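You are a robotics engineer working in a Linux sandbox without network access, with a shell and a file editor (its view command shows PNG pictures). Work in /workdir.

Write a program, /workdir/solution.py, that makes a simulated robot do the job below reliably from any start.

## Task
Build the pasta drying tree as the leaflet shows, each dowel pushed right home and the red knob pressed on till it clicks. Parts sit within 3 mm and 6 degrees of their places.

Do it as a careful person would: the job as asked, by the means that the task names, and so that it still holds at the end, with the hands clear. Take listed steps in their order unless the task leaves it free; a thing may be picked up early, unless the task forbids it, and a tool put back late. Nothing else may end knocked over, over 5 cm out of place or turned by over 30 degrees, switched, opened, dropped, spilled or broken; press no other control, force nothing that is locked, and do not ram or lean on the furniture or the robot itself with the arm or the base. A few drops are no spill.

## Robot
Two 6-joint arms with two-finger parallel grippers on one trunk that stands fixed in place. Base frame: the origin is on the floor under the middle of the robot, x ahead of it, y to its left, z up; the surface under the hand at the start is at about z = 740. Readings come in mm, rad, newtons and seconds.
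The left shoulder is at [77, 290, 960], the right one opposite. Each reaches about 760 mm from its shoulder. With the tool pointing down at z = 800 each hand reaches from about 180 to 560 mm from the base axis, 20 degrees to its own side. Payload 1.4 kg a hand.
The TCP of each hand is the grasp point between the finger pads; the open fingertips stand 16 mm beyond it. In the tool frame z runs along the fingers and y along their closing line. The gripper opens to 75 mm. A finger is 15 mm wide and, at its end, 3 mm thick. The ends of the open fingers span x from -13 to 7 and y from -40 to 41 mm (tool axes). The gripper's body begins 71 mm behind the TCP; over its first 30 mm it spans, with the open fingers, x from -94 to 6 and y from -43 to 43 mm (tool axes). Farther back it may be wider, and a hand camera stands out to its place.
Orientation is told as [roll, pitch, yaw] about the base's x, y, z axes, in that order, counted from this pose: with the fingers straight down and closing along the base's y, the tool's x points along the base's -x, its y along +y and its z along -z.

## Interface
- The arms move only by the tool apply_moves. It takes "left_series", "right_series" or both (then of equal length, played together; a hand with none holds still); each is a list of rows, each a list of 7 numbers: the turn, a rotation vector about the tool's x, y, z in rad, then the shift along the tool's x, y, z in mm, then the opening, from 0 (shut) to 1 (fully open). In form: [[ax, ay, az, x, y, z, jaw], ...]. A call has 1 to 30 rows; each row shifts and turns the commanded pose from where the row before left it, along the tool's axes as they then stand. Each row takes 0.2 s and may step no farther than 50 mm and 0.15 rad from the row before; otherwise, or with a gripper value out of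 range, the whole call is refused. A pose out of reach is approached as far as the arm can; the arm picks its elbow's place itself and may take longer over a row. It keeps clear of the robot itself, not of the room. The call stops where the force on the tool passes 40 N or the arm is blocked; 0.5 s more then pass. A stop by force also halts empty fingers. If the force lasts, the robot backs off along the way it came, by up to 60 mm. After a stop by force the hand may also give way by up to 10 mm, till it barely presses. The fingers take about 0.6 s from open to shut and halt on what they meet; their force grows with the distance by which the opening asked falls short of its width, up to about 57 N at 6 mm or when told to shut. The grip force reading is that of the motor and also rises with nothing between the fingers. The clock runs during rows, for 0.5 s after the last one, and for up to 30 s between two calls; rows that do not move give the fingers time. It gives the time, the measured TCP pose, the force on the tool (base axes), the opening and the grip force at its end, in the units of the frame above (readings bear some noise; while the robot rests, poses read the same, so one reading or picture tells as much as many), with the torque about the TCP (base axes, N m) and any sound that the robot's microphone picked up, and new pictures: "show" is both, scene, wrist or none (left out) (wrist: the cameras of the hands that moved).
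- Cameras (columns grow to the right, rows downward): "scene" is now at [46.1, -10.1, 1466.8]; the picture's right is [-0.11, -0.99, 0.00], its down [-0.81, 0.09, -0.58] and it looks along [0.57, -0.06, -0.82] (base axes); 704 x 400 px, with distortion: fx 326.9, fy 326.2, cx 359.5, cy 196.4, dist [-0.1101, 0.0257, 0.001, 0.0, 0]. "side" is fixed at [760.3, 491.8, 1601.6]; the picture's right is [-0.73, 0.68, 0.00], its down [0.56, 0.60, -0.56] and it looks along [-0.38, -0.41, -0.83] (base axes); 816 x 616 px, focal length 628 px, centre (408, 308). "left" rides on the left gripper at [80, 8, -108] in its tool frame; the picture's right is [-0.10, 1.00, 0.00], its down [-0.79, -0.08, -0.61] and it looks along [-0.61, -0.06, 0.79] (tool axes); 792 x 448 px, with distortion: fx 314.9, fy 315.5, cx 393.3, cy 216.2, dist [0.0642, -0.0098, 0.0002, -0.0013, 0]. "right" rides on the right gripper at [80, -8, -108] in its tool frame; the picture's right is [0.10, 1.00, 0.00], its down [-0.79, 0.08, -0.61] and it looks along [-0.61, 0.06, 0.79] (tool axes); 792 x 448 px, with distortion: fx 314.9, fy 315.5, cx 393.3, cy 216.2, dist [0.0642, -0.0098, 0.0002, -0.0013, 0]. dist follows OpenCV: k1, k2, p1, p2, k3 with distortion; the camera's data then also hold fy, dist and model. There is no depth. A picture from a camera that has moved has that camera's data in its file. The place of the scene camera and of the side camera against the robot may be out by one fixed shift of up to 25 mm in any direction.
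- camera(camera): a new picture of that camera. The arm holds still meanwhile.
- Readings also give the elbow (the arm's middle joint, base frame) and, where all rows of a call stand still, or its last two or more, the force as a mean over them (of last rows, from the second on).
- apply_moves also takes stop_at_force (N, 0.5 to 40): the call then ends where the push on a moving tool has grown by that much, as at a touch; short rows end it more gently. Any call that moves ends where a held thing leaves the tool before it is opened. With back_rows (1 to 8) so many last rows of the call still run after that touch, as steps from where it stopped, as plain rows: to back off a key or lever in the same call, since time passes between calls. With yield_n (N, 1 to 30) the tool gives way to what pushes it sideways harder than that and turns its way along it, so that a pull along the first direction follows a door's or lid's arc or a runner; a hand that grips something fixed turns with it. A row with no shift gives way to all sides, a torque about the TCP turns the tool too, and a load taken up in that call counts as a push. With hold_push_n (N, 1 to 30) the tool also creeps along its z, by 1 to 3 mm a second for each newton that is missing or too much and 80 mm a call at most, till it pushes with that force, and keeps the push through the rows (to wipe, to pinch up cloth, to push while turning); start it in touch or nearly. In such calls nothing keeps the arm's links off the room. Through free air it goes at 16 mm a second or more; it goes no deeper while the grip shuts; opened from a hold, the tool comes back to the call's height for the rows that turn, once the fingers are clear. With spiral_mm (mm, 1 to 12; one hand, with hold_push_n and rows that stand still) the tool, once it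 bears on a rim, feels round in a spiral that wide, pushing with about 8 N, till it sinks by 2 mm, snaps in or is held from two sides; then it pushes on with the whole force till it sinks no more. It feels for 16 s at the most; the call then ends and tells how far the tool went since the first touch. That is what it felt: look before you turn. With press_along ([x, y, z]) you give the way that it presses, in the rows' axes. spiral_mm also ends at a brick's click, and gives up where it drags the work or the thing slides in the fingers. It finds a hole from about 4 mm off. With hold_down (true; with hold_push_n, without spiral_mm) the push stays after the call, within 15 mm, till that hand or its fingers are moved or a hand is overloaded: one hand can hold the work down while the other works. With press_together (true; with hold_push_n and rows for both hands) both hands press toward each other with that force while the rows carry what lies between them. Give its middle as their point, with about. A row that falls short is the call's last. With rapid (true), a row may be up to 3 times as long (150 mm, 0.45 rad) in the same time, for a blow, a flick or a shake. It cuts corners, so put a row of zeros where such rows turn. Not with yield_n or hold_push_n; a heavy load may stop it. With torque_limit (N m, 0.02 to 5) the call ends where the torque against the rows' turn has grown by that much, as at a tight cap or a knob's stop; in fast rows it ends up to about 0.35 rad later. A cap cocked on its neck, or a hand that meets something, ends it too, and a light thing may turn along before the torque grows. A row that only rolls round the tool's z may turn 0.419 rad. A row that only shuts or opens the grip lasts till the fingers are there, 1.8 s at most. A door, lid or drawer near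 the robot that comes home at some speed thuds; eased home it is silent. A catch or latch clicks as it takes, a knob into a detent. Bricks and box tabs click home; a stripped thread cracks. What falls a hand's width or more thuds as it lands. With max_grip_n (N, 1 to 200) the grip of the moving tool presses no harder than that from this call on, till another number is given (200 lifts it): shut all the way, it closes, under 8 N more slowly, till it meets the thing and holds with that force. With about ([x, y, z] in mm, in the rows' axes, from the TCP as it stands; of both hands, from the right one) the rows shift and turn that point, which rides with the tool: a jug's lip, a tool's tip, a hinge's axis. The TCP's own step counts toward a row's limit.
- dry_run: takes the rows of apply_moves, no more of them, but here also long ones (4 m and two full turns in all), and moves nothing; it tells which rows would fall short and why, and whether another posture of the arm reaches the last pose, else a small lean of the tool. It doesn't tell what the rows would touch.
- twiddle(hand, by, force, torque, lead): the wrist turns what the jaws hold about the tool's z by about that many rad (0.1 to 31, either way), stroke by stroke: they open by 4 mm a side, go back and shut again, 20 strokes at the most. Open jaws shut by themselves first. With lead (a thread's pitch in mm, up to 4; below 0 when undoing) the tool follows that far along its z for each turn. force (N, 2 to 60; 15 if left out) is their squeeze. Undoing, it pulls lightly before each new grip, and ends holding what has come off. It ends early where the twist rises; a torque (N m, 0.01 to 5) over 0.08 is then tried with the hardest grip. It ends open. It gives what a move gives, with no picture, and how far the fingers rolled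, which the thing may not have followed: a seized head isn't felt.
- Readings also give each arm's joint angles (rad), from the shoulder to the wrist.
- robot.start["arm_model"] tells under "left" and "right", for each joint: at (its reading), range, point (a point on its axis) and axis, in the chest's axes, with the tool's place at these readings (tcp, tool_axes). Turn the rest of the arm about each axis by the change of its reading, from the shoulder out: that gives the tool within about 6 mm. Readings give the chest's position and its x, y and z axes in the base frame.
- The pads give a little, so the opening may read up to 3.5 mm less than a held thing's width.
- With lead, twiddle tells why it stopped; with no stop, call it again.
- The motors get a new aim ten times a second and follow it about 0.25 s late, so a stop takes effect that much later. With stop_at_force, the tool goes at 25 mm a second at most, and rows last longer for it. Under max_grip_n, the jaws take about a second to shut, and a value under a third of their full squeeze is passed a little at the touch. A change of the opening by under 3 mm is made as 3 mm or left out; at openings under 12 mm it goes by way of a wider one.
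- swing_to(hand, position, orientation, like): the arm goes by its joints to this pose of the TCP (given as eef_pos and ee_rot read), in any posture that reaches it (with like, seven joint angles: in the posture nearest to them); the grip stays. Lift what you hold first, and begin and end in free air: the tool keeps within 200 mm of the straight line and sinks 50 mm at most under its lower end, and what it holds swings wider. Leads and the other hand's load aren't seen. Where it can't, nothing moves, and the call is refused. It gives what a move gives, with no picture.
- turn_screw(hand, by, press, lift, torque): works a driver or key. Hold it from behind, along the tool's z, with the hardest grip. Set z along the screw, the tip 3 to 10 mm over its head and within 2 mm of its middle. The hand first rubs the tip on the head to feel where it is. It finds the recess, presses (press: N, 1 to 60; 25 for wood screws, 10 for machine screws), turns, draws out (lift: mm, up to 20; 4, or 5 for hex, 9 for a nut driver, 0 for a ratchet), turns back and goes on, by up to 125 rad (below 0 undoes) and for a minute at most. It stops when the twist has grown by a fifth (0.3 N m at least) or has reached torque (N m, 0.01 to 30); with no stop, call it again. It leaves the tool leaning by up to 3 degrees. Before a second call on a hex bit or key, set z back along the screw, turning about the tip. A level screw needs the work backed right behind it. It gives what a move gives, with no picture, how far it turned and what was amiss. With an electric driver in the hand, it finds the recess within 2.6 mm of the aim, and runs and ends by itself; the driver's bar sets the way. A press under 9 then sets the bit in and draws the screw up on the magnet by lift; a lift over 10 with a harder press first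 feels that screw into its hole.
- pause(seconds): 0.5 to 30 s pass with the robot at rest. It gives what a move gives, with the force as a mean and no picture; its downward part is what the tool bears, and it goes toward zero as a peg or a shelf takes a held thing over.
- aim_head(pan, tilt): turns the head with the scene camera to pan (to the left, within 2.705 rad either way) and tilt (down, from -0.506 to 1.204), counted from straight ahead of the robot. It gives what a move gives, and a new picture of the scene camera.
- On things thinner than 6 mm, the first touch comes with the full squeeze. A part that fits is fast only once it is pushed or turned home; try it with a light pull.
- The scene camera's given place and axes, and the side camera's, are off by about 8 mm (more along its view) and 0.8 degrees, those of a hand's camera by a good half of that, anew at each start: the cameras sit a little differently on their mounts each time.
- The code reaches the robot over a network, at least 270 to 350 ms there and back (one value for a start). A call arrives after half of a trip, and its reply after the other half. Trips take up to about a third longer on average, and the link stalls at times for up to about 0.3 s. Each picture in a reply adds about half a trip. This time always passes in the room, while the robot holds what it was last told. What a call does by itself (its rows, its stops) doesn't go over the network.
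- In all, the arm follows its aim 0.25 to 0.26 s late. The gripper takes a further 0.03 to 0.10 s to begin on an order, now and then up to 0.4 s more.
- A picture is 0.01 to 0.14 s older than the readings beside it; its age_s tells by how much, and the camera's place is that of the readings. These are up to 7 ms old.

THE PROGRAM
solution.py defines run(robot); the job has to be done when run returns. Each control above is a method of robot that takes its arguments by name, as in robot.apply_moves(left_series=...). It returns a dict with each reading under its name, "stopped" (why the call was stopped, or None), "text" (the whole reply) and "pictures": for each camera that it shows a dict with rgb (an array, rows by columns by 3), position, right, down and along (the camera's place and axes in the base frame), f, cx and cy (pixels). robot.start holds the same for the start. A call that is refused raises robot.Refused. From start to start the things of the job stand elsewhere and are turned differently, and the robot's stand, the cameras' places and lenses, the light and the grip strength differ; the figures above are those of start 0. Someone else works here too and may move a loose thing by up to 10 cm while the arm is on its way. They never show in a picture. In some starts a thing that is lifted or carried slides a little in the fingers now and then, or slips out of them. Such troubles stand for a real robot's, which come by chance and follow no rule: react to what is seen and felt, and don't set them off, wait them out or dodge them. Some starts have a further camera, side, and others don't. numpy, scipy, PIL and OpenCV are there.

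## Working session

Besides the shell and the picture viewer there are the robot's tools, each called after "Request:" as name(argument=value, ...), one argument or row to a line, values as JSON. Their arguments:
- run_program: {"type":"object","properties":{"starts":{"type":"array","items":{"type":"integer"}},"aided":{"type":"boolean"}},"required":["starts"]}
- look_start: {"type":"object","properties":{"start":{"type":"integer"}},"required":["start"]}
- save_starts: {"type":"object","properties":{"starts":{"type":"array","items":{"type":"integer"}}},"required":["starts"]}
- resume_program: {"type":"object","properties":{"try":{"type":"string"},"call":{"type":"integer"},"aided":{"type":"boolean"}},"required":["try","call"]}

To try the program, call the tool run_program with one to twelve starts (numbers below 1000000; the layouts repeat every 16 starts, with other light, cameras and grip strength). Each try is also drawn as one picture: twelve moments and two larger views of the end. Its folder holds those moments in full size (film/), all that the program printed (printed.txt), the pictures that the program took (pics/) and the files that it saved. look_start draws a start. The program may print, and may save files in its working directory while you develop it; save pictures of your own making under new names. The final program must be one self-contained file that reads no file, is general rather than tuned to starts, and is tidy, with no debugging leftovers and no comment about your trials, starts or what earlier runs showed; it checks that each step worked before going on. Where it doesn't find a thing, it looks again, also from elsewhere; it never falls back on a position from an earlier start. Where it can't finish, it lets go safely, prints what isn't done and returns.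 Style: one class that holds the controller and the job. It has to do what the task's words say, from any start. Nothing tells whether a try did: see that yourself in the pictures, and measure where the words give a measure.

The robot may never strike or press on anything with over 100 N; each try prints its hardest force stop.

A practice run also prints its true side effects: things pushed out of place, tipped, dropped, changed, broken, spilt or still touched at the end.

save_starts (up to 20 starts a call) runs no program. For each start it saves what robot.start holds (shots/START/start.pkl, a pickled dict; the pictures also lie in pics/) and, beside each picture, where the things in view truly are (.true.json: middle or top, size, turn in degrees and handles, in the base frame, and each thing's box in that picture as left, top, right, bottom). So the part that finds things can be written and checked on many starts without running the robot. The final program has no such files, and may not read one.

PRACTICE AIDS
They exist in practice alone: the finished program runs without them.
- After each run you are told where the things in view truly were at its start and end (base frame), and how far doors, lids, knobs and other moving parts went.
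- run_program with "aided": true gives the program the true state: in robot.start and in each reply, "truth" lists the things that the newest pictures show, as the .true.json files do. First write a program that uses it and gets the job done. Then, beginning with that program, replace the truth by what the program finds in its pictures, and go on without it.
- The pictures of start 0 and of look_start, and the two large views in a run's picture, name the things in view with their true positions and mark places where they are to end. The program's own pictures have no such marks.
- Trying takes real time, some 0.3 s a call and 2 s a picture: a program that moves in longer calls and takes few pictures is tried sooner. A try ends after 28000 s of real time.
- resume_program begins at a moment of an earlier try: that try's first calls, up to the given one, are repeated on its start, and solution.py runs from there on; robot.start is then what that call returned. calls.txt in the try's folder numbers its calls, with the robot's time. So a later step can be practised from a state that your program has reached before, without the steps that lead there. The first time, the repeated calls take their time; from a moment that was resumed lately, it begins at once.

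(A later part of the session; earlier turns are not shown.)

```bash
cd /workdir/dev/src; cat 40_* 50_*
```

```text
# ---------------------------------------------------------------------------------------------- pictures

def view_of(camera, picture):
    """A picture made ready for measuring. Its tone is high on wood and on the knob, and low on the table."""
    axes = Rotation.from_matrix(np.c_[picture['right'], picture['down'], picture['along']]).as_matrix()
    image = cv2.GaussianBlur(np.asarray(picture['rgb'], np.float32), (0, 0), 0.7)
    red, _, blue = np.moveaxis(np.log(image + 15), -1, 0)
    return Box(camera=camera, image=image, tone=red - blue + 0.5 * np.minimum(blue, 4.3),
               given=frame(picture['position'], axes), focal=np.array([picture['f'], picture.get('fy', picture['f'])]),
               centre=np.array([picture['cx'], picture['cy']]) - 0.5, dist=np.asarray(picture.get('dist', np.zeros(5)), float))


def project(view, points):
    """Pixels of points in the camera's frame."""
    depth = np.maximum(points[..., 2], 1e-3)
    x, y = points[..., 0] / depth, points[..., 1] / depth
    k1, k2, p1, p2, k3 = view.dist
    r2 = np.minimum(x * x + y * y, 2.5)
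    gain = 1 + r2 * (k1 + r2 * (k2 + r2 * k3))
    bent = (x * gain + 2 * p1 * x * y + p2 * (r2 + 2 * x * x), y * gain + p1 * (r2 + 2 * y * y) + 2 * p2 * x * y)
    return np.stack(bent, -1) * view.focal + view.centre


def in_picture(view, points, border=4):
    pixels = project(view, points)
    return (points[..., 2] > 15) & np.all((pixels > border) & (pixels < np.array(view.tone.shape[::-1]) - 1 - border), -1)


def sample(image, pixels, method=cv2.INTER_LINEAR):
    """Values of an image at a two-dimensional array of pixels."""
    pixels = np.clip(pixels, -5000, 5000).astype(np.float32)
    return cv2.remap(image, pixels[..., 0], pixels[..., 1], method, borderMode=cv2.BORDER_REPLICATE)


def hidden(points, eye, solids, margin):
    """Which points lie behind one of the solids, grown by margin, as seen from eye."""
    covered = np.zeros(len(points), bool)
    for planes in solids:
        start = planes[:, :3] @ eye + planes[:, 3] - margin
        slope = (points - eye) @ planes[:, :3].T
        cross = -start / np.where(np.abs(slope) < 1e-9, 1e-9, slope)
        covered |= np.where(slope < -1e-9, cross, 0).max(1) < np.where(slope < -1e-9, 1, cross).min(1).clip(None, 1)
    return covered


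def visible(view, points, blockers):
    """Which points of the camera's frame show. blockers: (solids, their pose in that frame, margin)."""
    shown = in_picture(view, points)
    for solids, pose, margin in blockers:
        if shown.any():
            back = inverse(pose)
            shown[shown] = ~hidden(carry(back, points[shown]), back[:3, 3], solids, margin)
    return shown


def outline(view, model, pose, blockers=()):
    """The numbers of a shape's edge samples that show, and which of them lie on its silhouette."""
    sight = inverse(pose)[:3, 3] - model.points
    first, second = np.sum(sight * model.first, 1) > 0, np.sum(sight * model.second, 1) > 0
    picks = np.flatnonzero(np.where(model.smooth, first ^ second, first | second))
    points = model.points[picks] + model.sunk[picks, None] * unit(sight[picks])
    picks = picks[visible(view, carry(pose, points), [(model.solids, pose, -0.05), *blockers])]
    return picks, (first ^ second)[picks]


def trace(view, model, pose, picks):
    """Where edge samples lie in the picture, their outward normals, and how they move with the shape's pose."""
    points = carry(pose, model.points[picks])
    pixels = project(view, points)
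    by_shift = np.stack([project(view, points + 0.01 * axis) - pixels for axis in (X, Y, Z)], -1) * 100
    along = unit(np.einsum('nij,nj->ni', by_shift, model.tangents[picks] @ pose[:3, :3].T))
    outward = np.einsum('nij,nj->ni', by_shift, (model.first[picks] + model.second[picks]) @ pose[:3, :3].T)
    normals = np.c_[-along[:, 1], along[:, 0]]
    normals *= np.where(np.sum(outward * normals, 1) < 0, -1, 1)[:, None]
    return Box(pixels=pixels, normals=normals, scale=view.focal[0] / points[:, 2],
               slopes=np.concatenate([by_shift, np.cross(points[:, None], by_shift)], -1))


def edges_near(view, line, reach):
    """For each sample the three strongest edges within reach.

    Gives their offsets along its normal and, from 0 to 1, how clear they are and how much like wood on their inner side.
    """
    steps = np.arange(-reach - 2, reach + 2.01, 0.5)
    across = line.pixels[:, None] + steps[:, None] * line.normals[:, None]
    along = (line.normals[:, ::-1] * (1, -1))[:, None]
    profile = sum(sample(view.image, across + side * along, cv2.INTER_CUBIC) for side in (-1.5, 0, 1.5)).clip(0) / 3
    slope = length(profile[:, 4:-2] - profile[:, 2:-4])
    before, middle, after = slope[:, :-2], slope[:, 1:-1], slope[:, 2:]
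    peaks = np.where((middle > before) & (middle >= after), middle, 0)
    places = steps[4:-4] + 0.25 * (before - after) / np.minimum(before - 2 * middle + after, -1e-6)
    warmth = np.log((profile[:, :-8, 0] + 5) / (profile[:, :-8, 2] + 5))
    peaks, places, warmth = (np.take_along_axis(values, np.argsort(-peaks, 1)[:, :3], 1) for values in (peaks, places, warmth))
    strength = peaks * np.clip(110 / (profile.mean((1, 2)) + 25), 0.9, 2.2)[:, None]
    trust = np.clip(strength / 14 - 0.15, 0, 1) * (0.7 + 0.3 * strength / (strength[:, :1] + 1e-6))
    return places, trust, np.clip(0.3 + 3.5 * warmth, 0.3, 1)


def contrast(tone, inner, outer):
    """From -1 to 1: how much more like wood the inner pixels are than the outer ones; 0 where the tone is blanked."""
    return np.nan_to_num(np.tanh((sample(tone, inner) - sample(tone, outer)) / 0.4))


def scan(view, eye, tone, thing, stances, spots):
    """Tries a thing in every stance on every spot; gives each spot's best pose and how well its silhouette fits."""
    back, model, scores = inverse(eye), thing.rough, []
    gap = min(7.0, thing.boxes[0][1].min() + 1.5)
    for stance in stances:
        points = carry(stance, model.points) + spots[:, None]
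        tangents, first, second = (v @ stance[:3, :3].T for v in (model.tangents, model.first, model.second))
        sight = eye[:3, 3] - points
        rim = (np.sum(sight * first, -1) > 0) ^ (np.sum(sight * second, -1) > 0)
        used = rim.any(0)
        outward = unit(np.cross(tangents[used], sight[:, used]))
        outward *= gap * np.sign(np.sum(outward * (first + second)[used], -1, keepdims=True))
        inner, outer = (project(view, carry(back, points[:, used] + side * outward)) for side in (-0.7, 1))
        scores.append(np.sum(contrast(tone, inner, outer) * rim[:, used], 1) / rim.sum(1))
    return frame(spots) @ stances[np.argmax(scores, 0)], np.max(scores, 0)


def largest_blob(mask, size):
    opened = cv2.morphologyEx(mask.astype(np.uint8), cv2.MORPH_OPEN, np.ones((size, size)))
    labels = cv2.connectedComponents(opened)[1]
    return labels == 1 + np.argmax(np.bincount(labels.ravel(), minlength=2)[1:])


def blank(view, eye, tone, thing, pose):
    """Blanks the part of a tone picture that a thing covers."""
    cover = np.zeros(tone.shape, np.uint8)
    for centre, half in thing.boxes:
        corners = carry(inverse(eye) @ pose @ centre, slab(-1, 1, -1, 1, -1, 1) * half)
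        cv2.fillConvexPoly(cover, cv2.convexHull(np.round(project(view, corners)).astype(np.int32)), 1)
    tone[cover > 0] = np.nan


def darkness(view, thing, pose, blockers=()):
    """How dark the picture is where a thing at this pose (in the camera's frame) has its holes, summed over them."""
    total = 0.0
    for pit in thing.pits:
        mouth = pose @ pit
        facing = -unit(mouth[:3, 3]) @ mouth[:3, 2]
        points = carry(mouth, np.array([(0, 0, 0.2), (16, 0, 0.2), (-16, 0, 0.2)]))
        if facing > 0.2 and visible(view, points[:1], blockers)[0]:
            hole, *beside = np.log(sample(view.image, project(view, points)[None])[0, :, 0] + 10)
            total += np.clip(np.mean(beside) - hole, 0, 1.5) - 0.25
    return total


# ---------------------------------------------------------------------------------------------- the job

ARM_ERROR = np.diag((np.array([1.5, 1.5, 1.5, 2.0, 2.0, 3.0]) * DEGREE) ** 2)
ARM_PLAY = spread(1.8, 0.45)
READING_NOISE = spread(0.4, 0.1)
BEST_SITE = np.array([400.0, -60.0])
HEIGHTS = {'plain': BAR_HEIGHT, 'drilled': BAR_HEIGHT + PLAIN_HEIGHT, 'knob': BAR_HEIGHT + PLAIN_HEIGHT + DRILLED_HEIGHT}
SITE_RADIUS = 165.0                # round the post, the table has to be free for the base to turn
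KEEP_OFF = {'plain': 175.0, 'drilled': 175.0, 'knob': 270.0}   # nearer to the site, a part is in the way or out of reach
PUSH_HEADING = 103 * DEGREE        # where a hole points while its dowel is pushed in
STRONGEST_PUSH = 33.0              # N
FOUND = 0.42                       # the least support with which a thing counts as seen
TRIES = 6
PUSHER, HOLDER = 'left', 'right'


class Job:
    """Sees, plans and moves. A step that fails raises RuntimeError and is tried again after a fresh look."""

    def __init__(self, robot):
        self.robot = robot
        self.values, self.parents, self.slots, self.covariance = {}, {}, {}, np.zeros((0, 0))
        self.joints, self.gap, self.force, self.bracket = {}, {}, {}, {}
        self.lost, self.unchecked, self.table, self.site = set(KINDS), set(), None, None
        self.taken, self.seats, self.filled, self.dowel_force, self.snapped = {}, {}, {}, 0.0, False
        self.put('stand', None, frame(), spread(15, 0))
        self.put('neck', 'stand', frame(), spread(0, 0))
        self.put('scene', 'neck', frame(), spread((6, 6, 10), 0.7))
        for hand in HANDS:
            self.put(f'{hand} arm', None, np.zeros(6), ARM_ERROR)
            self.put(f'{hand} hand', f'{hand} arm', frame(), ARM_PLAY)
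        self.read(robot.start)
        for hand in HANDS:
            given = view_of(hand, robot.start['pictures'][hand]).given
            self.bracket[hand] = inverse(arm_at(hand, self.joints[hand]).tool) @ given
            self.put(hand, f'{hand} hand', self.bracket[hand], spread(4, 0.35))
        self.aim = dict(self.joints)
        self.trim = {hand: np.zeros(6) for hand in HANDS}
        self.jaw = dict.fromkeys(HANDS, FULL_GAP)

    # ------------------------------------------------------------------------------------------ the filter
    # Every camera, hand and thing is a node whose value is its pose on its parent; an arm's value is the
    # error of its joint readings. The covariance covers small changes of all the values.

    def put(self, name, parent, value, doubt):
        """Sets a node anew, forgetting what was known of it."""
        if name not in self.slots:
            self.slots[name] = slice(len(self.covariance), len(self.covariance) + 6)
            self.covariance = np.pad(self.covariance, (0, 6))
        slot = self.slots[name]
        self.covariance[slot], self.covariance[:, slot] = 0, 0
        self.covariance[slot, slot] = doubt
        self.values[name], self.parents[name] = value, parent

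    def loosen(self, name, doubt):
        self.covariance[self.slots[name], self.slots[name]] += doubt

    def locate(self, name):
        """A node's pose in the base frame, and how that moves with the values."""
        if name is None:
            return frame(), np.zeros((6, len(self.covariance)))
        pose, slopes = self.locate(self.parents[name])
        if name.endswith(' arm'):
            hand = name.split()[0]
            arm = arm_at(hand, self.joints[hand] + self.values[name])
            slopes[:, self.slots[name]] = np.c_[np.cross(arm.points, arm.axes), arm.axes].T
            return arm.tool, slopes
        pose = pose @ self.values[name]
        slopes[:, self.slots[name]] = adjoint(pose)
        return pose, slopes

    def pose(self, name):
        return self.locate(name)[0]

    def lineage(self, name):
        return [] if name is None else [name, *self.lineage(self.parents[name])]

    def things(self):
        return [name for name in KINDS if name in self.values and not self.lost.intersection(self.lineage(name))]

    def parts(self):
        return [name for name in self.things() if KINDS[name].tracked]

    def riders(self, name):
        """The things that ride on a hand or on a thing, that thing included."""
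        return [other for other in self.things() if name in self.lineage(other)]

    def hang(self, name, parent):
        """Makes a node ride on another parent from now on."""
        (pose, slopes), (base, base_slopes) = self.locate(name), self.locate(parent)
        change = np.eye(len(self.covariance))
        change[self.slots[name]] = adjoint(inverse(pose)) @ (slopes - base_slopes)
        self.covariance = change @ self.covariance @ change.T
        self.values[name], self.parents[name] = twist(twist_of(inverse(base) @ pose)), parent

    def uproot(self, name, parent):
        """Hangs one of several joined parts on another parent, and the rest of them on that part."""
        chain = [node for node in self.lineage(name) if node in KINDS]
        for node, below in zip(chain, [parent] + chain):
            self.hang(node, below)

    def relabel(self, name, twin):
        """Takes a symmetric thing to lie turned by one of its twins."""
        change = np.eye(len(self.covariance))
        change[self.slots[name], self.slots[name]] = adjoint(inverse(twin))
        self.covariance = change @ self.covariance @ change.T
        self.values[name] = self.values[name] @ twin

    def stepped(self, values, step):
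        return {name: value + step[self.slots[name]] if value.ndim == 1 else value @ twist(step[self.slots[name]])
                for name, value in values.items()}

    def pin(self, name, base, place, shifts, degrees):
        """Tells the filter that a node lies at place on base, within these doubts along the node's own axes."""
        (pose, slopes), (base_pose, base_slopes) = self.locate(name), self.locate(base)
        slopes = adjoint(inverse(pose)) @ (slopes - base_slopes)
        gain = self.covariance @ slopes.T @ np.linalg.inv(slopes @ self.covariance @ slopes.T + spread(shifts, degrees))
        self.values = self.stepped(self.values, gain @ twist_of(inverse(pose) @ base_pose @ place))
        self.covariance = self.covariance - gain @ slopes @ self.covariance

    def read(self, reply):
        for hand in HANDS:
            axes = Rotation.from_euler('xyz', reply[f'{hand}_ee_rot']).as_matrix()
            self.note_posture(hand, frame(reply[f'{hand}_eef_pos'], axes) @ hand_down())
            self.gap[hand], self.force[hand] = reply[f'{hand}_finger_gap'], np.array(reply[f'{hand}_wrist_force'])

    def note_posture(self, hand, tool):
        """Takes a reading of the tool's pose; the farther the arm has gone, the less is known of its play."""
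        joints = joints_at(hand, tool)
        way = length(joints - self.joints.get(hand, joints))
        self.joints[hand] = joints
        if way > 1e-3:
            name, kept = f'{hand} hand', np.exp(-way / 0.8)
            self.values[name] = twist(kept * twist_of(self.values[name]))
            self.covariance[self.slots[name]] *= kept
            self.covariance[:, self.slots[name]] *= kept
            self.loosen(name, (1 - kept ** 2) * ARM_PLAY + READING_NOISE * min(1.0, way / 0.01))

    # ------------------------------------------------------------------------------------------ seeing

    def photo(self, camera):
        view = view_of(camera, self.robot.camera(camera=camera)['pictures'][camera])
        if camera == 'scene':
            self.values['neck'] = view.given
        return view

    def blockers(self, camera, eye=None):
        """All that may stand in a camera's way, by name: solids, their pose in the camera's frame, and a margin."""
        back = inverse(self.pose(camera) if eye is None else eye)
        found = {name: (KINDS[name].fine.solids, back @ self.pose(name), 0.8) for name in self.things()}
        for hand in HANDS:
            if hand == camera:
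                found[f'{hand} hand'] = (gripper_solids(self.gap[hand])[2:], inverse(self.values[hand]), 1.0)
            else:
                found[f'{hand} hand'] = (gripper_solids(self.gap[hand]), back @ self.pose(f'{hand} hand'), 3.0)
                for k, link in enumerate(arm_at(hand, self.joints[hand]).links[1:3]):
                    found[f'{hand} link {k}'] = (LINK_SOLIDS, back @ link, 0.0)
        return found

    def lay(self, sights, root, anew):
        """Lays each sight's edges into its picture; anew also works out which of them show."""
        blockers = {camera: self.blockers(camera) for camera in {s.view.camera for s in sights}} if anew else None
        for sight in sights:
            (eye, eye_slopes), (pose, slopes) = self.locate(sight.view.camera), self.locate(sight.name)
            pose = inverse(eye) @ pose
            if anew:
                others = [b for name, b in blockers[sight.view.camera].items() if name != sight.name]
                sight.picks, sight.rim = outline(sight.view, sight.model, pose, others)
            sight.line = trace(sight.view, sight.model, pose, sight.picks)
            sight.modes = adjoint(inverse(eye)) @ (slopes - eye_slopes) @ root
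        return [sight for sight in sights if len(sight.picks)]

    def hunt(self, sights):
        """A coarse search along the filter's main doubts for the step that best lays the silhouettes on wood."""
        stride = max(1, sum(sight.rim.sum() for sight in sights) // 200)
        rims = [(s, np.flatnonzero(s.rim)[::stride]) for s in sights if s.rim.any()]
        moves = [s.line.slopes[picks].reshape(-1, 6) @ s.modes for s, picks in rims]
        if not moves:
            return 0.0
        _, sizes, modes = np.linalg.svd(np.vstack(moves) / np.sqrt(sum(map(len, moves)) / 2), full_matrices=False)
        modes = modes[sizes > 1.0][:8].T
        if not modes.size:
            return 0.0
        random, mean, root = np.random.default_rng(0), np.zeros(modes.shape[1]), 1.3 * np.eye(modes.shape[1])
        for gap, count in ((5, 5000), (4, 2000), (3, 1000), (2.5, 800), (2, 600), (1.5, 600)):
            tries = mean + random.standard_normal((count, len(mean))) @ root.T
            scores = -0.3 * np.sum(tries ** 2, 1)
            for (sight, picks), move in zip(rims, moves):
                pixels = sight.line.pixels[picks] + (tries @ (move @ modes).T).reshape(count, -1, 2)
                reach = gap * sight.line.normals[picks] * (0.5 if sight.view.camera == 'scene' else 1)
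                scores += contrast(sight.view.tone, pixels - reach, pixels + reach).sum(1)
            best, weights = tries[np.argsort(-scores)[:30]], np.linspace(1, 0.1, 30) ** 2
            mean = np.average(best, 0, weights)
            root = np.linalg.cholesky(1.5 * np.atleast_2d(np.cov(best.T, aweights=weights)) + 0.03 * root @ root.T)
        return modes @ best[:5].mean(0)

    def settle(self, sights, prior, root, total, widths):
        """Draws the edges home from a first guess, trusting ever narrower bands of pixels round them."""
        for number, width in enumerate(widths):
            self.values = self.stepped(prior, root @ total)
            shown = self.lay(sights, root, number == 0)
            for sight in shown:
                sight.width = max(0.5, width * (0.6 if sight.view.camera == 'scene' else 1))
                sight.offsets, sight.clear, wooden = edges_near(sight.view, sight.line, max(5, round(2 * sight.width)))
                sight.trust = sight.clear * (wooden if sight.name in KINDS else 1)
                sight.slopes = np.einsum('nij,ni->nj', sight.line.slopes, sight.line.normals)
                sight.density = np.clip(np.r_[length(np.diff(sight.line.pixels, axis=0)), 3] / 3, 0.2, 1)
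            step = np.zeros(len(total))
            for _ in range(3):
                information, pull, score = np.eye(len(total)), -total, 0.0
                for sight in shown:
                    weights, offsets = self.match(sight, sight.slopes @ (sight.modes @ step))
                    information = information + sight.modes.T @ (sight.slopes.T * weights @ sight.slopes) @ sight.modes
                    pull = pull + sight.modes.T @ (sight.slopes.T @ (weights * offsets))
                    score += weights.sum()
                step = np.linalg.solve(information, pull)
            total = total + step
        return Box(total=total, information=information, score=score - 0.5 * total @ total)

    def fit(self, sights):
        """Updates the filter with the edges of these sights, and notes on each which of them were found."""
        sizes, axes = np.linalg.eigh(self.covariance)
        root = axes[:, sizes > 1e-12] * np.sqrt(sizes[sizes > 1e-12])
        prior, still = self.values, np.zeros(root.shape[1])
        guesses = [still, still + self.hunt(self.lay(sights, root, True))]
        best = max((self.settle(sights, prior, root, guess, (4, 3, 2, 1.4, 1)) for guess in guesses), key=lambda fit: fit.score)
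        best = self.settle(sights, prior, root, best.total, (1, 0.7, 0.5, 0.5))
        self.values = self.stepped(prior, root @ best.total)
        self.covariance = root @ np.linalg.solve(best.information, root.T)

    @staticmethod
    def match(sight, expected):
        """Picks for each sample the edge that agrees best with the offset expected; gives weights and offsets."""
        sight.errors = np.abs(sight.offsets - expected[:, None])
        agreement = sight.trust / (1 + (sight.errors / (1.5 * sight.width)) ** 2) ** 2
        best = (np.arange(len(expected)), np.argmax(agreement, 1))
        return agreement[best] * sight.density / max(1.0, sight.width) ** 2, sight.offsets[best]

    @staticmethod
    def merit(sights):
        """How closely the fitted silhouettes lie on edges of wood, from 0 to 1."""
        shown = [sight for sight in sights if len(sight.picks)]
        found = sum(sight.density * sight.rim @ (sight.trust / (1 + (sight.errors / 2) ** 4)).max(1) for sight in shown)
        return (found + 3) / (sum(sight.density @ sight.rim for sight in shown) + 5)

    def support(self, name, sights):
        """The share of a thing's edges that was found, for that way of moving it in which the share is least."""
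        middle, found, expected, count = self.pose(name) @ frame(KINDS[name].middle), 0, 0, 25
        for sight in sights:
            slopes = sight.slopes @ adjoint(inverse(self.pose(sight.view.camera)) @ middle) / sight.line.scale[:, None]
            weights = sight.density * np.where(sight.rim, 1, 0.1)
            hits = np.any((sight.errors < np.clip(2.5 * sight.line.scale, 2, 5)[:, None]) & (sight.clear > 0.15), 1)
            found, expected = found + slopes.T * (weights * hits) @ slopes, expected + slopes.T * weights @ slopes
            count += weights.sum()
        slight = 0.02 * count * np.diag([1, 1, 1, 1600, 1600, 1600])
        return np.linalg.eigvals(np.linalg.solve(expected + slight, found + slight)).real.min()

    def sights(self, views, names):
        return [Box(view=view, name=name, model=KINDS[name].fine) for view in views for name in names
                if in_picture(view, carry(inverse(self.pose(view.camera)) @ self.pose(name), KINDS[name].balls[:, :3]), -40).any()]

    def judge(self, sights):
        """The support of each thing of which enough shows in these fitted sights."""
        shown = {name: [sight for sight in sights if sight.name == name and len(sight.picks)] for name in KINDS}
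        return {name: self.support(name, own) for name, own in shown.items() if sum(sight.density.sum() for sight in own) > 8}

    def see(self, views, names=None):
        """Fits the things to the pictures, leaving out those that are not where they were. Gives their support."""
        sights = self.sights(views, self.parts() if names is None else names)
        before, seen = (self.values, self.covariance), {}
        while sights:
            for in_own_hand in (True, False):
                group = [sight for sight in sights if (sight.name in self.riders(f'{sight.view.camera} hand')) == in_own_hand]
                if group:
                    self.fit(group)
            seen.update(self.judge(sights))
            if all(seen.get(sight.name, 1) > FOUND for sight in sights):
                break
            self.values, self.covariance = before
            sights = [sight for sight in sights if seen.get(sight.name, 0) > FOUND]
        return seen

    def find_mount(self, hand, views):
        """Finds where a hand's camera sits, from the edges of the open fingers."""
        model, mount = finger_marks(self.gap[hand]), self.bracket[hand]
        moves = np.column_stack(mesh(*[np.arange(-12, 12.1, 1.5)] * 3))
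        scores = np.zeros(len(moves))
        for view in views:
            normals, image = trace(view, model, inverse(mount), slice(None)).normals, np.log(view.image + 15)
            for batch in np.array_split(np.arange(len(moves)), 10):
                pixels = project(view, carry(inverse(mount), model.points - moves[batch, None]))
                profile = np.array([sample(image, pixels + step * normals) for step in range(-3, 4)])
                scores[batch] += np.minimum(length(profile[2:] - profile[:-2]).max(0), 0.25).mean(1)
        self.put(hand, f'{hand} hand', frame(moves[np.argmax(scores)]) @ mount, spread(1.5, 0.35))
        self.fit([Box(view=view, name=f'{hand} hand', model=model) for view in views])
        self.loosen(hand, spread(0.3, 0.1))

    def find_turn(self, name, views):
        """Finds how a standing post is turned, from its tenon or its holes."""
        thing, angles = KINDS[name], np.arange(0, 360 if len(KINDS[name].pits) else 180, 4) * DEGREE
        scores = np.zeros(len(angles))
        for view in views:
            blockers = [blocker for other, blocker in self.blockers(view.camera).items() if other != name]
            for k, pose in enumerate(inverse(self.pose(view.camera)) @ self.pose(name) @ spin(Z, angles)):
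                picks, _ = outline(view, thing.fine, pose, blockers)
                if len(picks):
                    offsets, trust, _ = edges_near(view, trace(view, thing.fine, pose, picks), 2)
                    scores[k] += np.mean((trust / (1 + offsets ** 2)).max(1)) + 0.1 * darkness(view, thing, pose, blockers)
        self.values[name] = self.values[name] @ spin(Z, angles[np.argmax(scores)])
        self.loosen(name, spread(0, (0, 0, 3)))
```

```bash
cd /workdir/dev/src; cat 55_* 60_*
```

```text
    # ------------------------------------------------------------------------------------------ finding things

    def find_table(self, view):
        """Finds the table top by its colour, and the leaflet as the large grey patch that stands on it."""
        x, y = np.meshgrid(np.arange(100, 1100, 10.0), np.arange(-900, 900, 10.0), indexing='ij')
        cells = np.stack([x, y, np.full(x.shape, TABLE)], -1)
        points = carry(inverse(self.pose('scene')), cells)
        colour = np.log(sample(cv2.blur(view.image, (3, 3)), project(view, points)) + 5)
        hue = colour - colour.mean(-1, keepdims=True)
        usual = np.median(hue[(x > 300) & (x < 600) & (y > -400) & (y < 200)], 0)
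        alike = length(hue - usual) < max(0.08, 0.55 * length(usual))
        self.table = ConvexHull(cells[largest_blob(alike & in_picture(view, points), 3)][:, :2]).equations
        patch = cells[largest_blob(~alike & (hue[..., 0] - hue[..., 2] < 0.35) & (self.inside_table(cells) > 0) & (x > 400), 3)]
        if len(patch) > 60:
            angles = np.arange(-45, 46, 2) * DEGREE
            depths = patch[:, :2] @ np.array([np.cos(angles), np.sin(angles)])
            fronts = depths < np.percentile(depths, 2, axis=0) + 15
            best = np.argmax(fronts.sum(0))
            self.spot('leaflet', frame(patch[fronts[:, best]].mean(0)) @ spin(Z, angles[best]) @ shift(x=-10), view)

    def inside_table(self, points):
        """How far points lie inside the table's edge."""
        return -(points[..., :2] @ self.table[:, :2].T + self.table[:, 2]).max(-1)

    def search(self, view, tone, thing, stances):
        """Tries a thing all over the table in each of the stances: gives poses and scores, the best first."""
        eye = self.pose(view.camera)
        x, y = np.meshgrid(np.arange(100, 1000, thing.pitch), np.arange(-850, 850, thing.pitch))
        cells = np.stack([x, y, np.full(x.shape, TABLE)], -1)
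        found = [(np.zeros((0, 4, 4)), np.zeros(0))]
        for stance, turns in stances:
            middle = carry(stance, thing.middle)
            points = carry(inverse(eye), cells + middle[2] * Z)
            pixels = project(view, points)
            red, green, blue = np.moveaxis(np.log(sample(cv2.blur(view.image, (3, 3)), pixels) + 5), -1, 0)
            likely = red - green > 0.55 if thing is KNOB else red - blue > 0.2
            spots = cells[likely & np.isfinite(sample(tone, pixels)) & in_picture(view, points) & (self.inside_table(cells) > -15)]
            turned = spin(Z, turns * DEGREE) @ shift(*-middle[:2]) @ stance
            found += [scan(view, eye, tone, thing, turned, spots[first:first + 500]) for first in range(0, len(spots), 500)]
        poses, scores = (np.concatenate(part) for part in zip(*found))
        order = np.argsort(-scores)
        return poses[order], scores[order]

    def spot(self, name, pose, view, flat=True):
        """Enters a thing at a pose that was measured in a picture, so that it shares that camera's error."""
        thing, eye = KINDS[name], self.pose(view.camera)
        upright = np.abs(pose[2, :3]) > 0.7
        doubt = spread(8, np.where(upright, 12 if name in POSTS else 3, 20))
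        ray = unit(carry(inverse(pose), eye[:3, 3]) - thing.middle)
        doubt[:3, :3] += np.outer(ray, ray) * 300 ** 2
        self.put(name, view.camera, inverse(eye) @ pose, doubt)
        self.hang(name, None)
        self.pin(name, None, self.pose(name), np.where(upright, 0.2 if flat else 12, 1e3), np.where(upright, 1e3, 0.1 if flat else 6))
        self.lost.discard(name)
        self.unchecked.add(name)

    def jog(self, name, shift_doubt, turn_doubt):
        """Allows for a thing's having slid on the table."""
        upright = np.abs(self.pose(name)[2, :3]) > 0.7
        self.loosen(name, spread(shift_doubt * ~upright, turn_doubt * upright))

    def refit(self, name, views):
        """Looks for a held part that may have slid between the pads, from several first guesses. Gives its support."""
        sights, values, covariance, fits = self.sights(views, [name]), self.values, self.covariance, []
        if not sights:
            return 1.0
        lengthwise = spread(np.where(KINDS[name].boxes[0][1] > 40, 6, 0.3), 0.3)
        for turn, slack in [(0, 0)] + [(turn, 1) for turn in np.arange(-18, 19, 6) * DEGREE]:
            self.values, self.covariance = {**values, name: spin(Y, turn) @ values[name]}, covariance.copy()
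            turned = adjoint(inverse(self.values[name]))
            for doubt in (turned @ spread((6, 0.5, 6), (1, 4, 1)) @ turned.T, lengthwise) if slack else [0]:
                self.loosen(name, doubt)
                self.fit(sights)
            fits.append((self.merit(sights) - 0.04 * slack, self.judge(sights).get(name, 1), self.values, self.covariance))
            if fits[0][0] > 0.78:
                break
        _, support, *best = max(fits, key=lambda fit: fit[0])
        self.values, self.covariance = best if support > FOUND else (values, covariance)
        return support

    def rattle(self):
        """Allows for the posts' having moved within the play of their joints."""
        for name in POSTS:
            base = JOINS[name].base
            if self.parents.get(name) == base or self.parents.get(base) == name:
                self.loosen(name if self.parents[name] == base else base, spread(0.8, (0.5, 0.5, 1.2)))
                self.pin(name, base, self.seats[name], 0.35, (0.9, 0.9, 3.0))

    def loose(self):
        return [name for name in self.parts() if self.parents[name] is None]

    def pick_out(self, view):
        """Looks in one picture for all the parts that are lost."""
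        eye, tone, found = self.pose(view.camera), view.tone.copy(), {}
        for name in self.parts():
            blank(view, eye, tone, KINDS[name], self.pose(name))
        for name in ('foot', 'cross', 'drilled', 'plain', 'knob'):
            if name in self.lost and not (name != 'foot' and 'foot' in self.lost and self.parents.get('cross') == 'foot'):
                poses, scores = self.search(view, tone, KINDS[name], STANCES[name])
                if len(scores) and scores[0] > 0.5:
                    found[name] = poses[0]
                    blank(view, eye, tone, KINDS[name], poses[0])
        if 'foot' in found and 'cross' in found:
            bars = (found['foot'] @ spin(Z, np.pi / 2), found['cross'])
            nearby = shift(*mesh((-4, 0, 4), (-8, -4, 0, 4, 8)))
            holes = [max(darkness(view, CROSS, pose) for pose in inverse(eye) @ bar @ nearby) for bar in bars]
            if holes[0] > holes[1]:
                found['cross'], found['foot'] = bars[0], bars[1] @ spin(Z, np.pi / 2)
        elif 'foot' in found and self.parents.get('cross') == 'foot':
            turn = heading(found['foot'][:3, 0]) - heading(self.pose('foot')[:3, 0])
            found['foot'] = found['foot'] @ spin(Z, wrapped(turn, np.pi / 2) - turn)
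        for name, pose in found.items():
            self.spot(name, pose, view)
        if 'foot' not in self.lost:
            found.update(self.pick_out_dowels(view, tone))
        for name in found:
            self.doubt(self.see([view], [name]), [name])
            self.jog(name, 1.5, 0.5)
        if 'rack' in self.lost and not self.lost.intersection(DOWELS):
            middles = np.array([carry(self.pose(name), DOWEL.middle) for name in DOWELS])
            self.spot('rack', shift(*middles.mean(0)[:2], TABLE) @ spin(Z, heading(self.pose(DOWELS[0])[:3, 2])), view)

    def pick_out_dowels(self, view, tone):
        """Enters the lost dowels that a picture shows, on their rest or wherever they have fallen."""
        missing, found = [name for name in DOWELS if name in self.lost], {}
        if not missing:
            return found
        poses, scores = self.search(view, tone, DOWEL, ON_RACK)
        poses = poses[scores > 0.45]
        while missing and len(poses):
            name = missing.pop(0)
            found[name], middle, flat = poses[0], carry(poses[0], DOWEL.middle), True
            if 'rack' not in self.lost:
                on_rack = inverse(self.pose('rack')) @ poses[0]
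                flat = abs(on_rack[0, 2]) > 0.99 and np.all(np.abs(carry(on_rack, DOWEL.middle)[:2]) < (40, 160))
            ray = middle - self.pose(view.camera)[:3, 3]
            self.spot(name, frame(ray * (0 if flat else (5 - RACK_HEIGHT) / ray[2])) @ poses[0], view, flat)
            apart = np.abs(carry(inverse(poses[0]), carry(poses, DOWEL.middle)) - DOWEL.middle)
            poses = poses[(apart[:, 1] > 25) | (apart[:, 2] > 150)]
        return found

    def doubt(self, seen, names):
        """Gives up those of the named things that were not where they should have shown."""
        self.lost.update(name for name in names if seen.get(name, 1) <= FOUND)

    # ------------------------------------------------------------------------------------------ room to move

    def posture(self, hand, poses):
        """The joint readings at which the hand truly has these poses."""
        return joints_at(hand, poses @ inverse(self.values[f'{hand} hand'])) - self.values[f'{hand} arm']

    def layout(self, *but):
        """The poses of all things but the named ones and what rides on them."""
        return {name: self.pose(name) for name in self.things() if not set(but).intersection(self.lineage(name))}

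    def cargo(self, name):
        """The balls that fill a thing and all that rides on it, in the frame of that thing or hand."""
        back = inverse(self.pose(name))
        return np.vstack([np.zeros((0, 4))] + [place_balls(back @ self.pose(other), KINDS[other].balls)
                                               for other in self.riders(name)])

    def body(self, hand, joints, gap, cargo):
        """The balls that fill an arm in these postures: those of the fingers and their load, and all the others."""
        arm = arm_at(hand, joints + self.values[f'{hand} arm'])
        tool = arm.tool @ self.values[f'{hand} hand']
        return (place_balls(tool, np.vstack([finger_balls(gap), cargo])),
                np.concatenate([place_balls(tool, HAND_BALLS), link_balls(arm)], -2))

    def balls(self, hand):
        """The room that an arm claims from the other one."""
        ends, rest = self.body(hand, self.joints[hand], self.gap[hand], self.cargo(f'{hand} hand'))
        return np.vstack([ends, rest + (0, 0, 0, ARM_GUARD)])

    def room(self, hand, joints, gap, layout, cargo=np.zeros((0, 4)), touch=(), other=None):
        """How far an arm keeps from everything in each posture. The fingers may touch the things named in touch."""
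        ends, rest = self.body(hand, joints, gap, cargo)
        whole = np.concatenate([ends, rest], -2)
        gaps = [(whole[..., 2] - whole[..., 3]).min(-1) - TABLE, gap_to_box(whole, *ROBOT_PLATE), gap_to_box(whole, *ROBOT_MAST)]
        gaps.append(gap_to_box(whole[..., :-len(LINK_BALLS), :], frame(SHOULDER[hand]), ARM_FOOT))
        for name, pose in layout.items():
            gaps += [gap_to_box(rest if name in touch else whole, pose @ centre, half) for centre, half in KINDS[name].boxes]
        if other is not None:
            gaps.append(gap_to_balls(whole, other))
        return np.where(leeway(joints) < 0, -50, np.min(gaps, 0))

    def route(self, hand, goal, margin=22.0):
        """Postures that lead from the present one to goal, clear of everything; none if no way is found."""
        start = np.clip(self.joints[hand], JOINT_LOW + 1e-3, JOINT_HIGH - 1e-3)
        setting = dict(gap=max(self.gap[hand], self.jaw[hand]), layout=self.layout(f'{hand} hand'),
                       cargo=self.cargo(f'{hand} hand'), other=self.balls(OTHER[hand]))
        ends = np.array([start, goal])
        end_room = self.room(hand, ends, **setting)

        def travel(a, b):
            return length((a - b) * JOINT_LEVER)

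        def clear(a, b):
            way = np.linspace(a, b, int(travel(a, b) / 12) + 2)
            needed = np.minimum(margin, (end_room - 1 + 0.08 * travel(way[:, None], ends)).min(1))
            return np.all(self.room(hand, way, **setting) >= needed)

        if clear(start, goal):
            return [goal]
        random = np.random.default_rng(1)
        vias = start + random.uniform(-0.1, 1.1, (900, 1)) * (goal - start) + random.normal(0, 0.35, (900, 6)) * random.uniform(0.3, 1.5, (900, 1))
        vias = vias[self.room(hand, vias, **setting) > margin + 5]
        vias = vias[np.argsort(travel(vias, start) + travel(vias, goal))[:150]]
        out, back = [], []
        for via in vias:
            leaves, arrives = clear(start, via), clear(via, goal)
            if leaves and arrives:
                return [via, goal]
            out += [via] * bool(leaves)
            back += [via] * bool(arrives)
        pairs = sorted(((a, b) for a in out for b in back), key=lambda p: travel(start, p[0]) + travel(*p) + travel(p[1], goal))
        for a, b in pairs[:200]:
            if clear(a, b):
                return [a, b, goal]
        return self.route(hand, goal, margin / 2) if margin > 10 else []

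    # ------------------------------------------------------------------------------------------ moving

    def send(self, ways):
        """Leads the hands' aims through these postures, a row each, and lets them come to rest."""
        count = max(map(len, ways.values())) + 1
        ways = {hand: np.vstack([self.aim[hand], way, np.repeat(way[-1:], count - len(way), 0)]) for hand, way in ways.items()}
        for first in range(0, count, 30):
            parts, series = {hand: way[first:first + 31] for hand, way in ways.items()}, {}
            for hand, part in parts.items():
                tools = arm_at(hand, part).tool
                steps = [twist_of(step).tolist() for step in inverse(tools[:-1]) @ tools[1:]]
                series[f'{hand}_series'] = [[*step[3:], *step[:3], self.jaw[hand] / FULL_GAP] for step in steps]
            reply = self.robot.apply_moves(**series)
            self.read(reply)
            self.snapped |= bool(re.search('heard:.*(snap|click)', reply['text']))
            short = re.search(r'out of reach.*?row (\d+)', reply['text'])
            for hand, part in parts.items():
                row = int(short[1]) if short else len(part) + 1
                self.aim[hand] = self.joints[hand] if reply['stopped'] else part[min(row, len(part)) - 1:row + 1].mean(0)
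            if reply['stopped'] or short:
                raise RuntimeError(reply['stopped'] or 'the robot cut a move short')

    def paced(self, hand, way, stride):
        """Picks rows from a dense way: easing in and out, and stride mm long at the most."""
        way = np.vstack([self.aim[hand], way])
        tools = arm_at(hand, way).tool
        steps = inverse(tools[:-1]) @ tools[1:]
        turns = Rotation.from_matrix(steps[:, :3, :3]).magnitude()
        along = np.r_[0, np.cumsum(np.maximum(length(steps[:, :3, 3]), 300 * turns) + 1e-6)]
        shares = np.linspace(0, 1, int(1.5 * along[-1] / stride) + 2)[1:]
        return np.column_stack([np.interp(along[-1] * shares ** 2 * (3 - 2 * shares), along, column) for column in way.T])

    def aims(self, hand, way):
        """The aims under which the soft, rubbing joints follow a way of postures."""
        lead = np.clip((way - np.vstack([self.joints[hand], way[:-1]])) * len(way) / 1e-3, -1, 1)
        return way + self.trim[hand] + JOINT_FRICTION * lead

    def travel(self, hand, goal):
        """Goes to a posture, round whatever is in the way."""
        corners = [self.joints[hand], *self.route(hand, goal)]
        if len(corners) < 2:
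            raise RuntimeError(f'the {hand} arm finds no free way')
        for start, end in zip(corners, corners[1:]):
            self.send({hand: self.paced(hand, self.aims(hand, np.linspace(start, end, 30)[1:]), 38)})

    def slide(self, hand, pose, stride=15.0):
        """Goes straight to a pose."""
        way = self.posture(hand, glide(self.pose(f'{hand} hand'), pose, np.linspace(0, 1, 13)[1:]))
        if leeway(way).min() < -0.04:
            raise RuntimeError(f'the {hand} arm does not reach')
        self.send({hand: self.paced(hand, self.aims(hand, way), stride)})

    def nudge(self, hand, pose, tolerance=0.7):
        """Goes straight to a pose in free air, and trims the aim until the readings agree."""
        goal = self.posture(hand, pose)
        self.slide(hand, pose)
        for _ in range(3):
            miss = twist_of(inverse(arm_at(hand, goal).tool) @ arm_at(hand, self.joints[hand]).tool)
            if length(miss * (1, 1, 1, 120, 120, 120)) < tolerance:
                break
            self.trim[hand] = self.trim[hand] + 0.7 * np.clip(goal - self.joints[hand], -0.03, 0.03)
            self.send({hand: self.aims(hand, goal[None])})

    def advance(self, hand, way):
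        """Shifts a hand's aim along a vector at an even pace, so that what the joints bear stays the same."""
        shares = np.linspace(0, 1, int(length(way) / 3) + 2)
        postures = self.posture(hand, frame(np.outer(shares, way)) @ self.pose(f'{hand} hand'))
        self.send({hand: self.aim[hand] + postures[1:] - postures[0]})

    def lead(self, hand, joints, point, force):
        """By how much the joints' aims must lead these postures for the hand to push with this force at this point."""
        arm = arm_at(hand, joints + self.values[f'{hand} arm'])
        return np.cross(arm.axes, point - arm.points) @ force / JOINT_STIFFNESS

    def lean(self, postures, point, forces):
        """Makes hands push from these postures with these forces; they get there in step, and bend a little."""
        aims = {hand: joints + self.trim[hand] + self.lead(hand, joints, point, forces[hand]) for hand, joints in postures.items()}
        ways = {hand: length((aim - self.aim[hand]) * JOINT_LEVER) for hand, aim in aims.items()}
        for hand, way in ways.items():
            self.loosen(f'{hand} hand', spread(0.03 * way, 0.01 * way))
        if max(ways.values(), default=0) > 1:
            self.send({hand: np.linspace(self.aim[hand], aim, 3 + int(max(ways.values()) / 8))[1:] for hand, aim in aims.items()})

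    def relax(self):
        """Lets the hands stop pushing where they are."""
        busy = [hand for hand in HANDS if hand in self.taken or np.abs(self.aim[hand] - self.joints[hand]).max() > 0.03]
        self.lean({hand: self.joints[hand] for hand in busy}, np.zeros(3), dict.fromkeys(busy, np.zeros(3)))

    def set_jaws(self, hand, gap):
        self.jaw[hand] = gap
        self.send({hand: self.aim[hand][None]})

    def park(self, hand):
        """Takes a hand out of the way, unless it holds something."""
        goal = joints_at(hand, PARK[hand])
        if hand not in self.taken and length(goal - self.joints[hand]) > 0.1:
            self.travel(hand, goal)

    def withdraw(self, hand):
        """Draws an empty hand out of a tight place: back along its fingers, or else upward."""
        now = self.pose(f'{hand} hand')
        poses = np.array([now, now @ shift(z=-STAND_OFF), shift(z=STAND_OFF) @ now])
        room = self.room(hand, self.posture(hand, poses), self.gap[hand], self.layout(), other=self.balls(OTHER[hand]))
        if room[0] < 20 and room[1:].max() > room[0]:
            self.slide(hand, poses[1 if room[1] > room[0] else 2])

    def watch(self, hand, point, distance, pitch, through=(), drop=0.0):
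        """Brings a hand's camera to where it has a free view of a point, and leaves the other arm room to sink by drop."""
        bearing = heading(point - SHOULDER[hand])
        yaws, pitches, ranges = mesh(np.arange(-75, 76, 15) * DEGREE, np.arange(0, 76, 12.5) * DEGREE, distance * np.array([1, 1.2, 1.5, 1.9]))
        sight = self.values[hand][:3, 3] + np.outer(ranges, (-np.sin(0.35), 0, np.cos(0.35)))
        poses = frame(point) @ hand_down(pitches, bearing + yaws) @ frame(-sight)
        joints = self.posture(hand, poses)
        other = np.vstack([self.balls(OTHER[hand]) + (0, 0, -share * drop, 10) for share in (0, 1)])
        room = self.room(hand, joints, self.gap[hand], self.layout(f'{hand} hand'), other=other)
        costs = strain(joints) + 2 * (pitches - pitch) ** 2 + 2 * (ranges / distance - 1) + np.clip(35 - room, 0, None) / 15
        for k in [k for k in np.argsort(costs) if room[k] > 15][:60]:
            eye = poses[k] @ self.values[hand]
            before = carry(inverse(eye), point) * (1 - 32 / ranges[k])
            if any(hidden(carry(inverse(pose), before[None]), inverse(pose)[:3, 3], solids, 8)[0]
                   for name, (solids, pose, _) in self.blockers(hand, eye).items() if name not in (f'{hand} hand', *through)):
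                continue
            if self.route(hand, joints[k]):
                self.travel(hand, joints[k])
                return True
        return False
```

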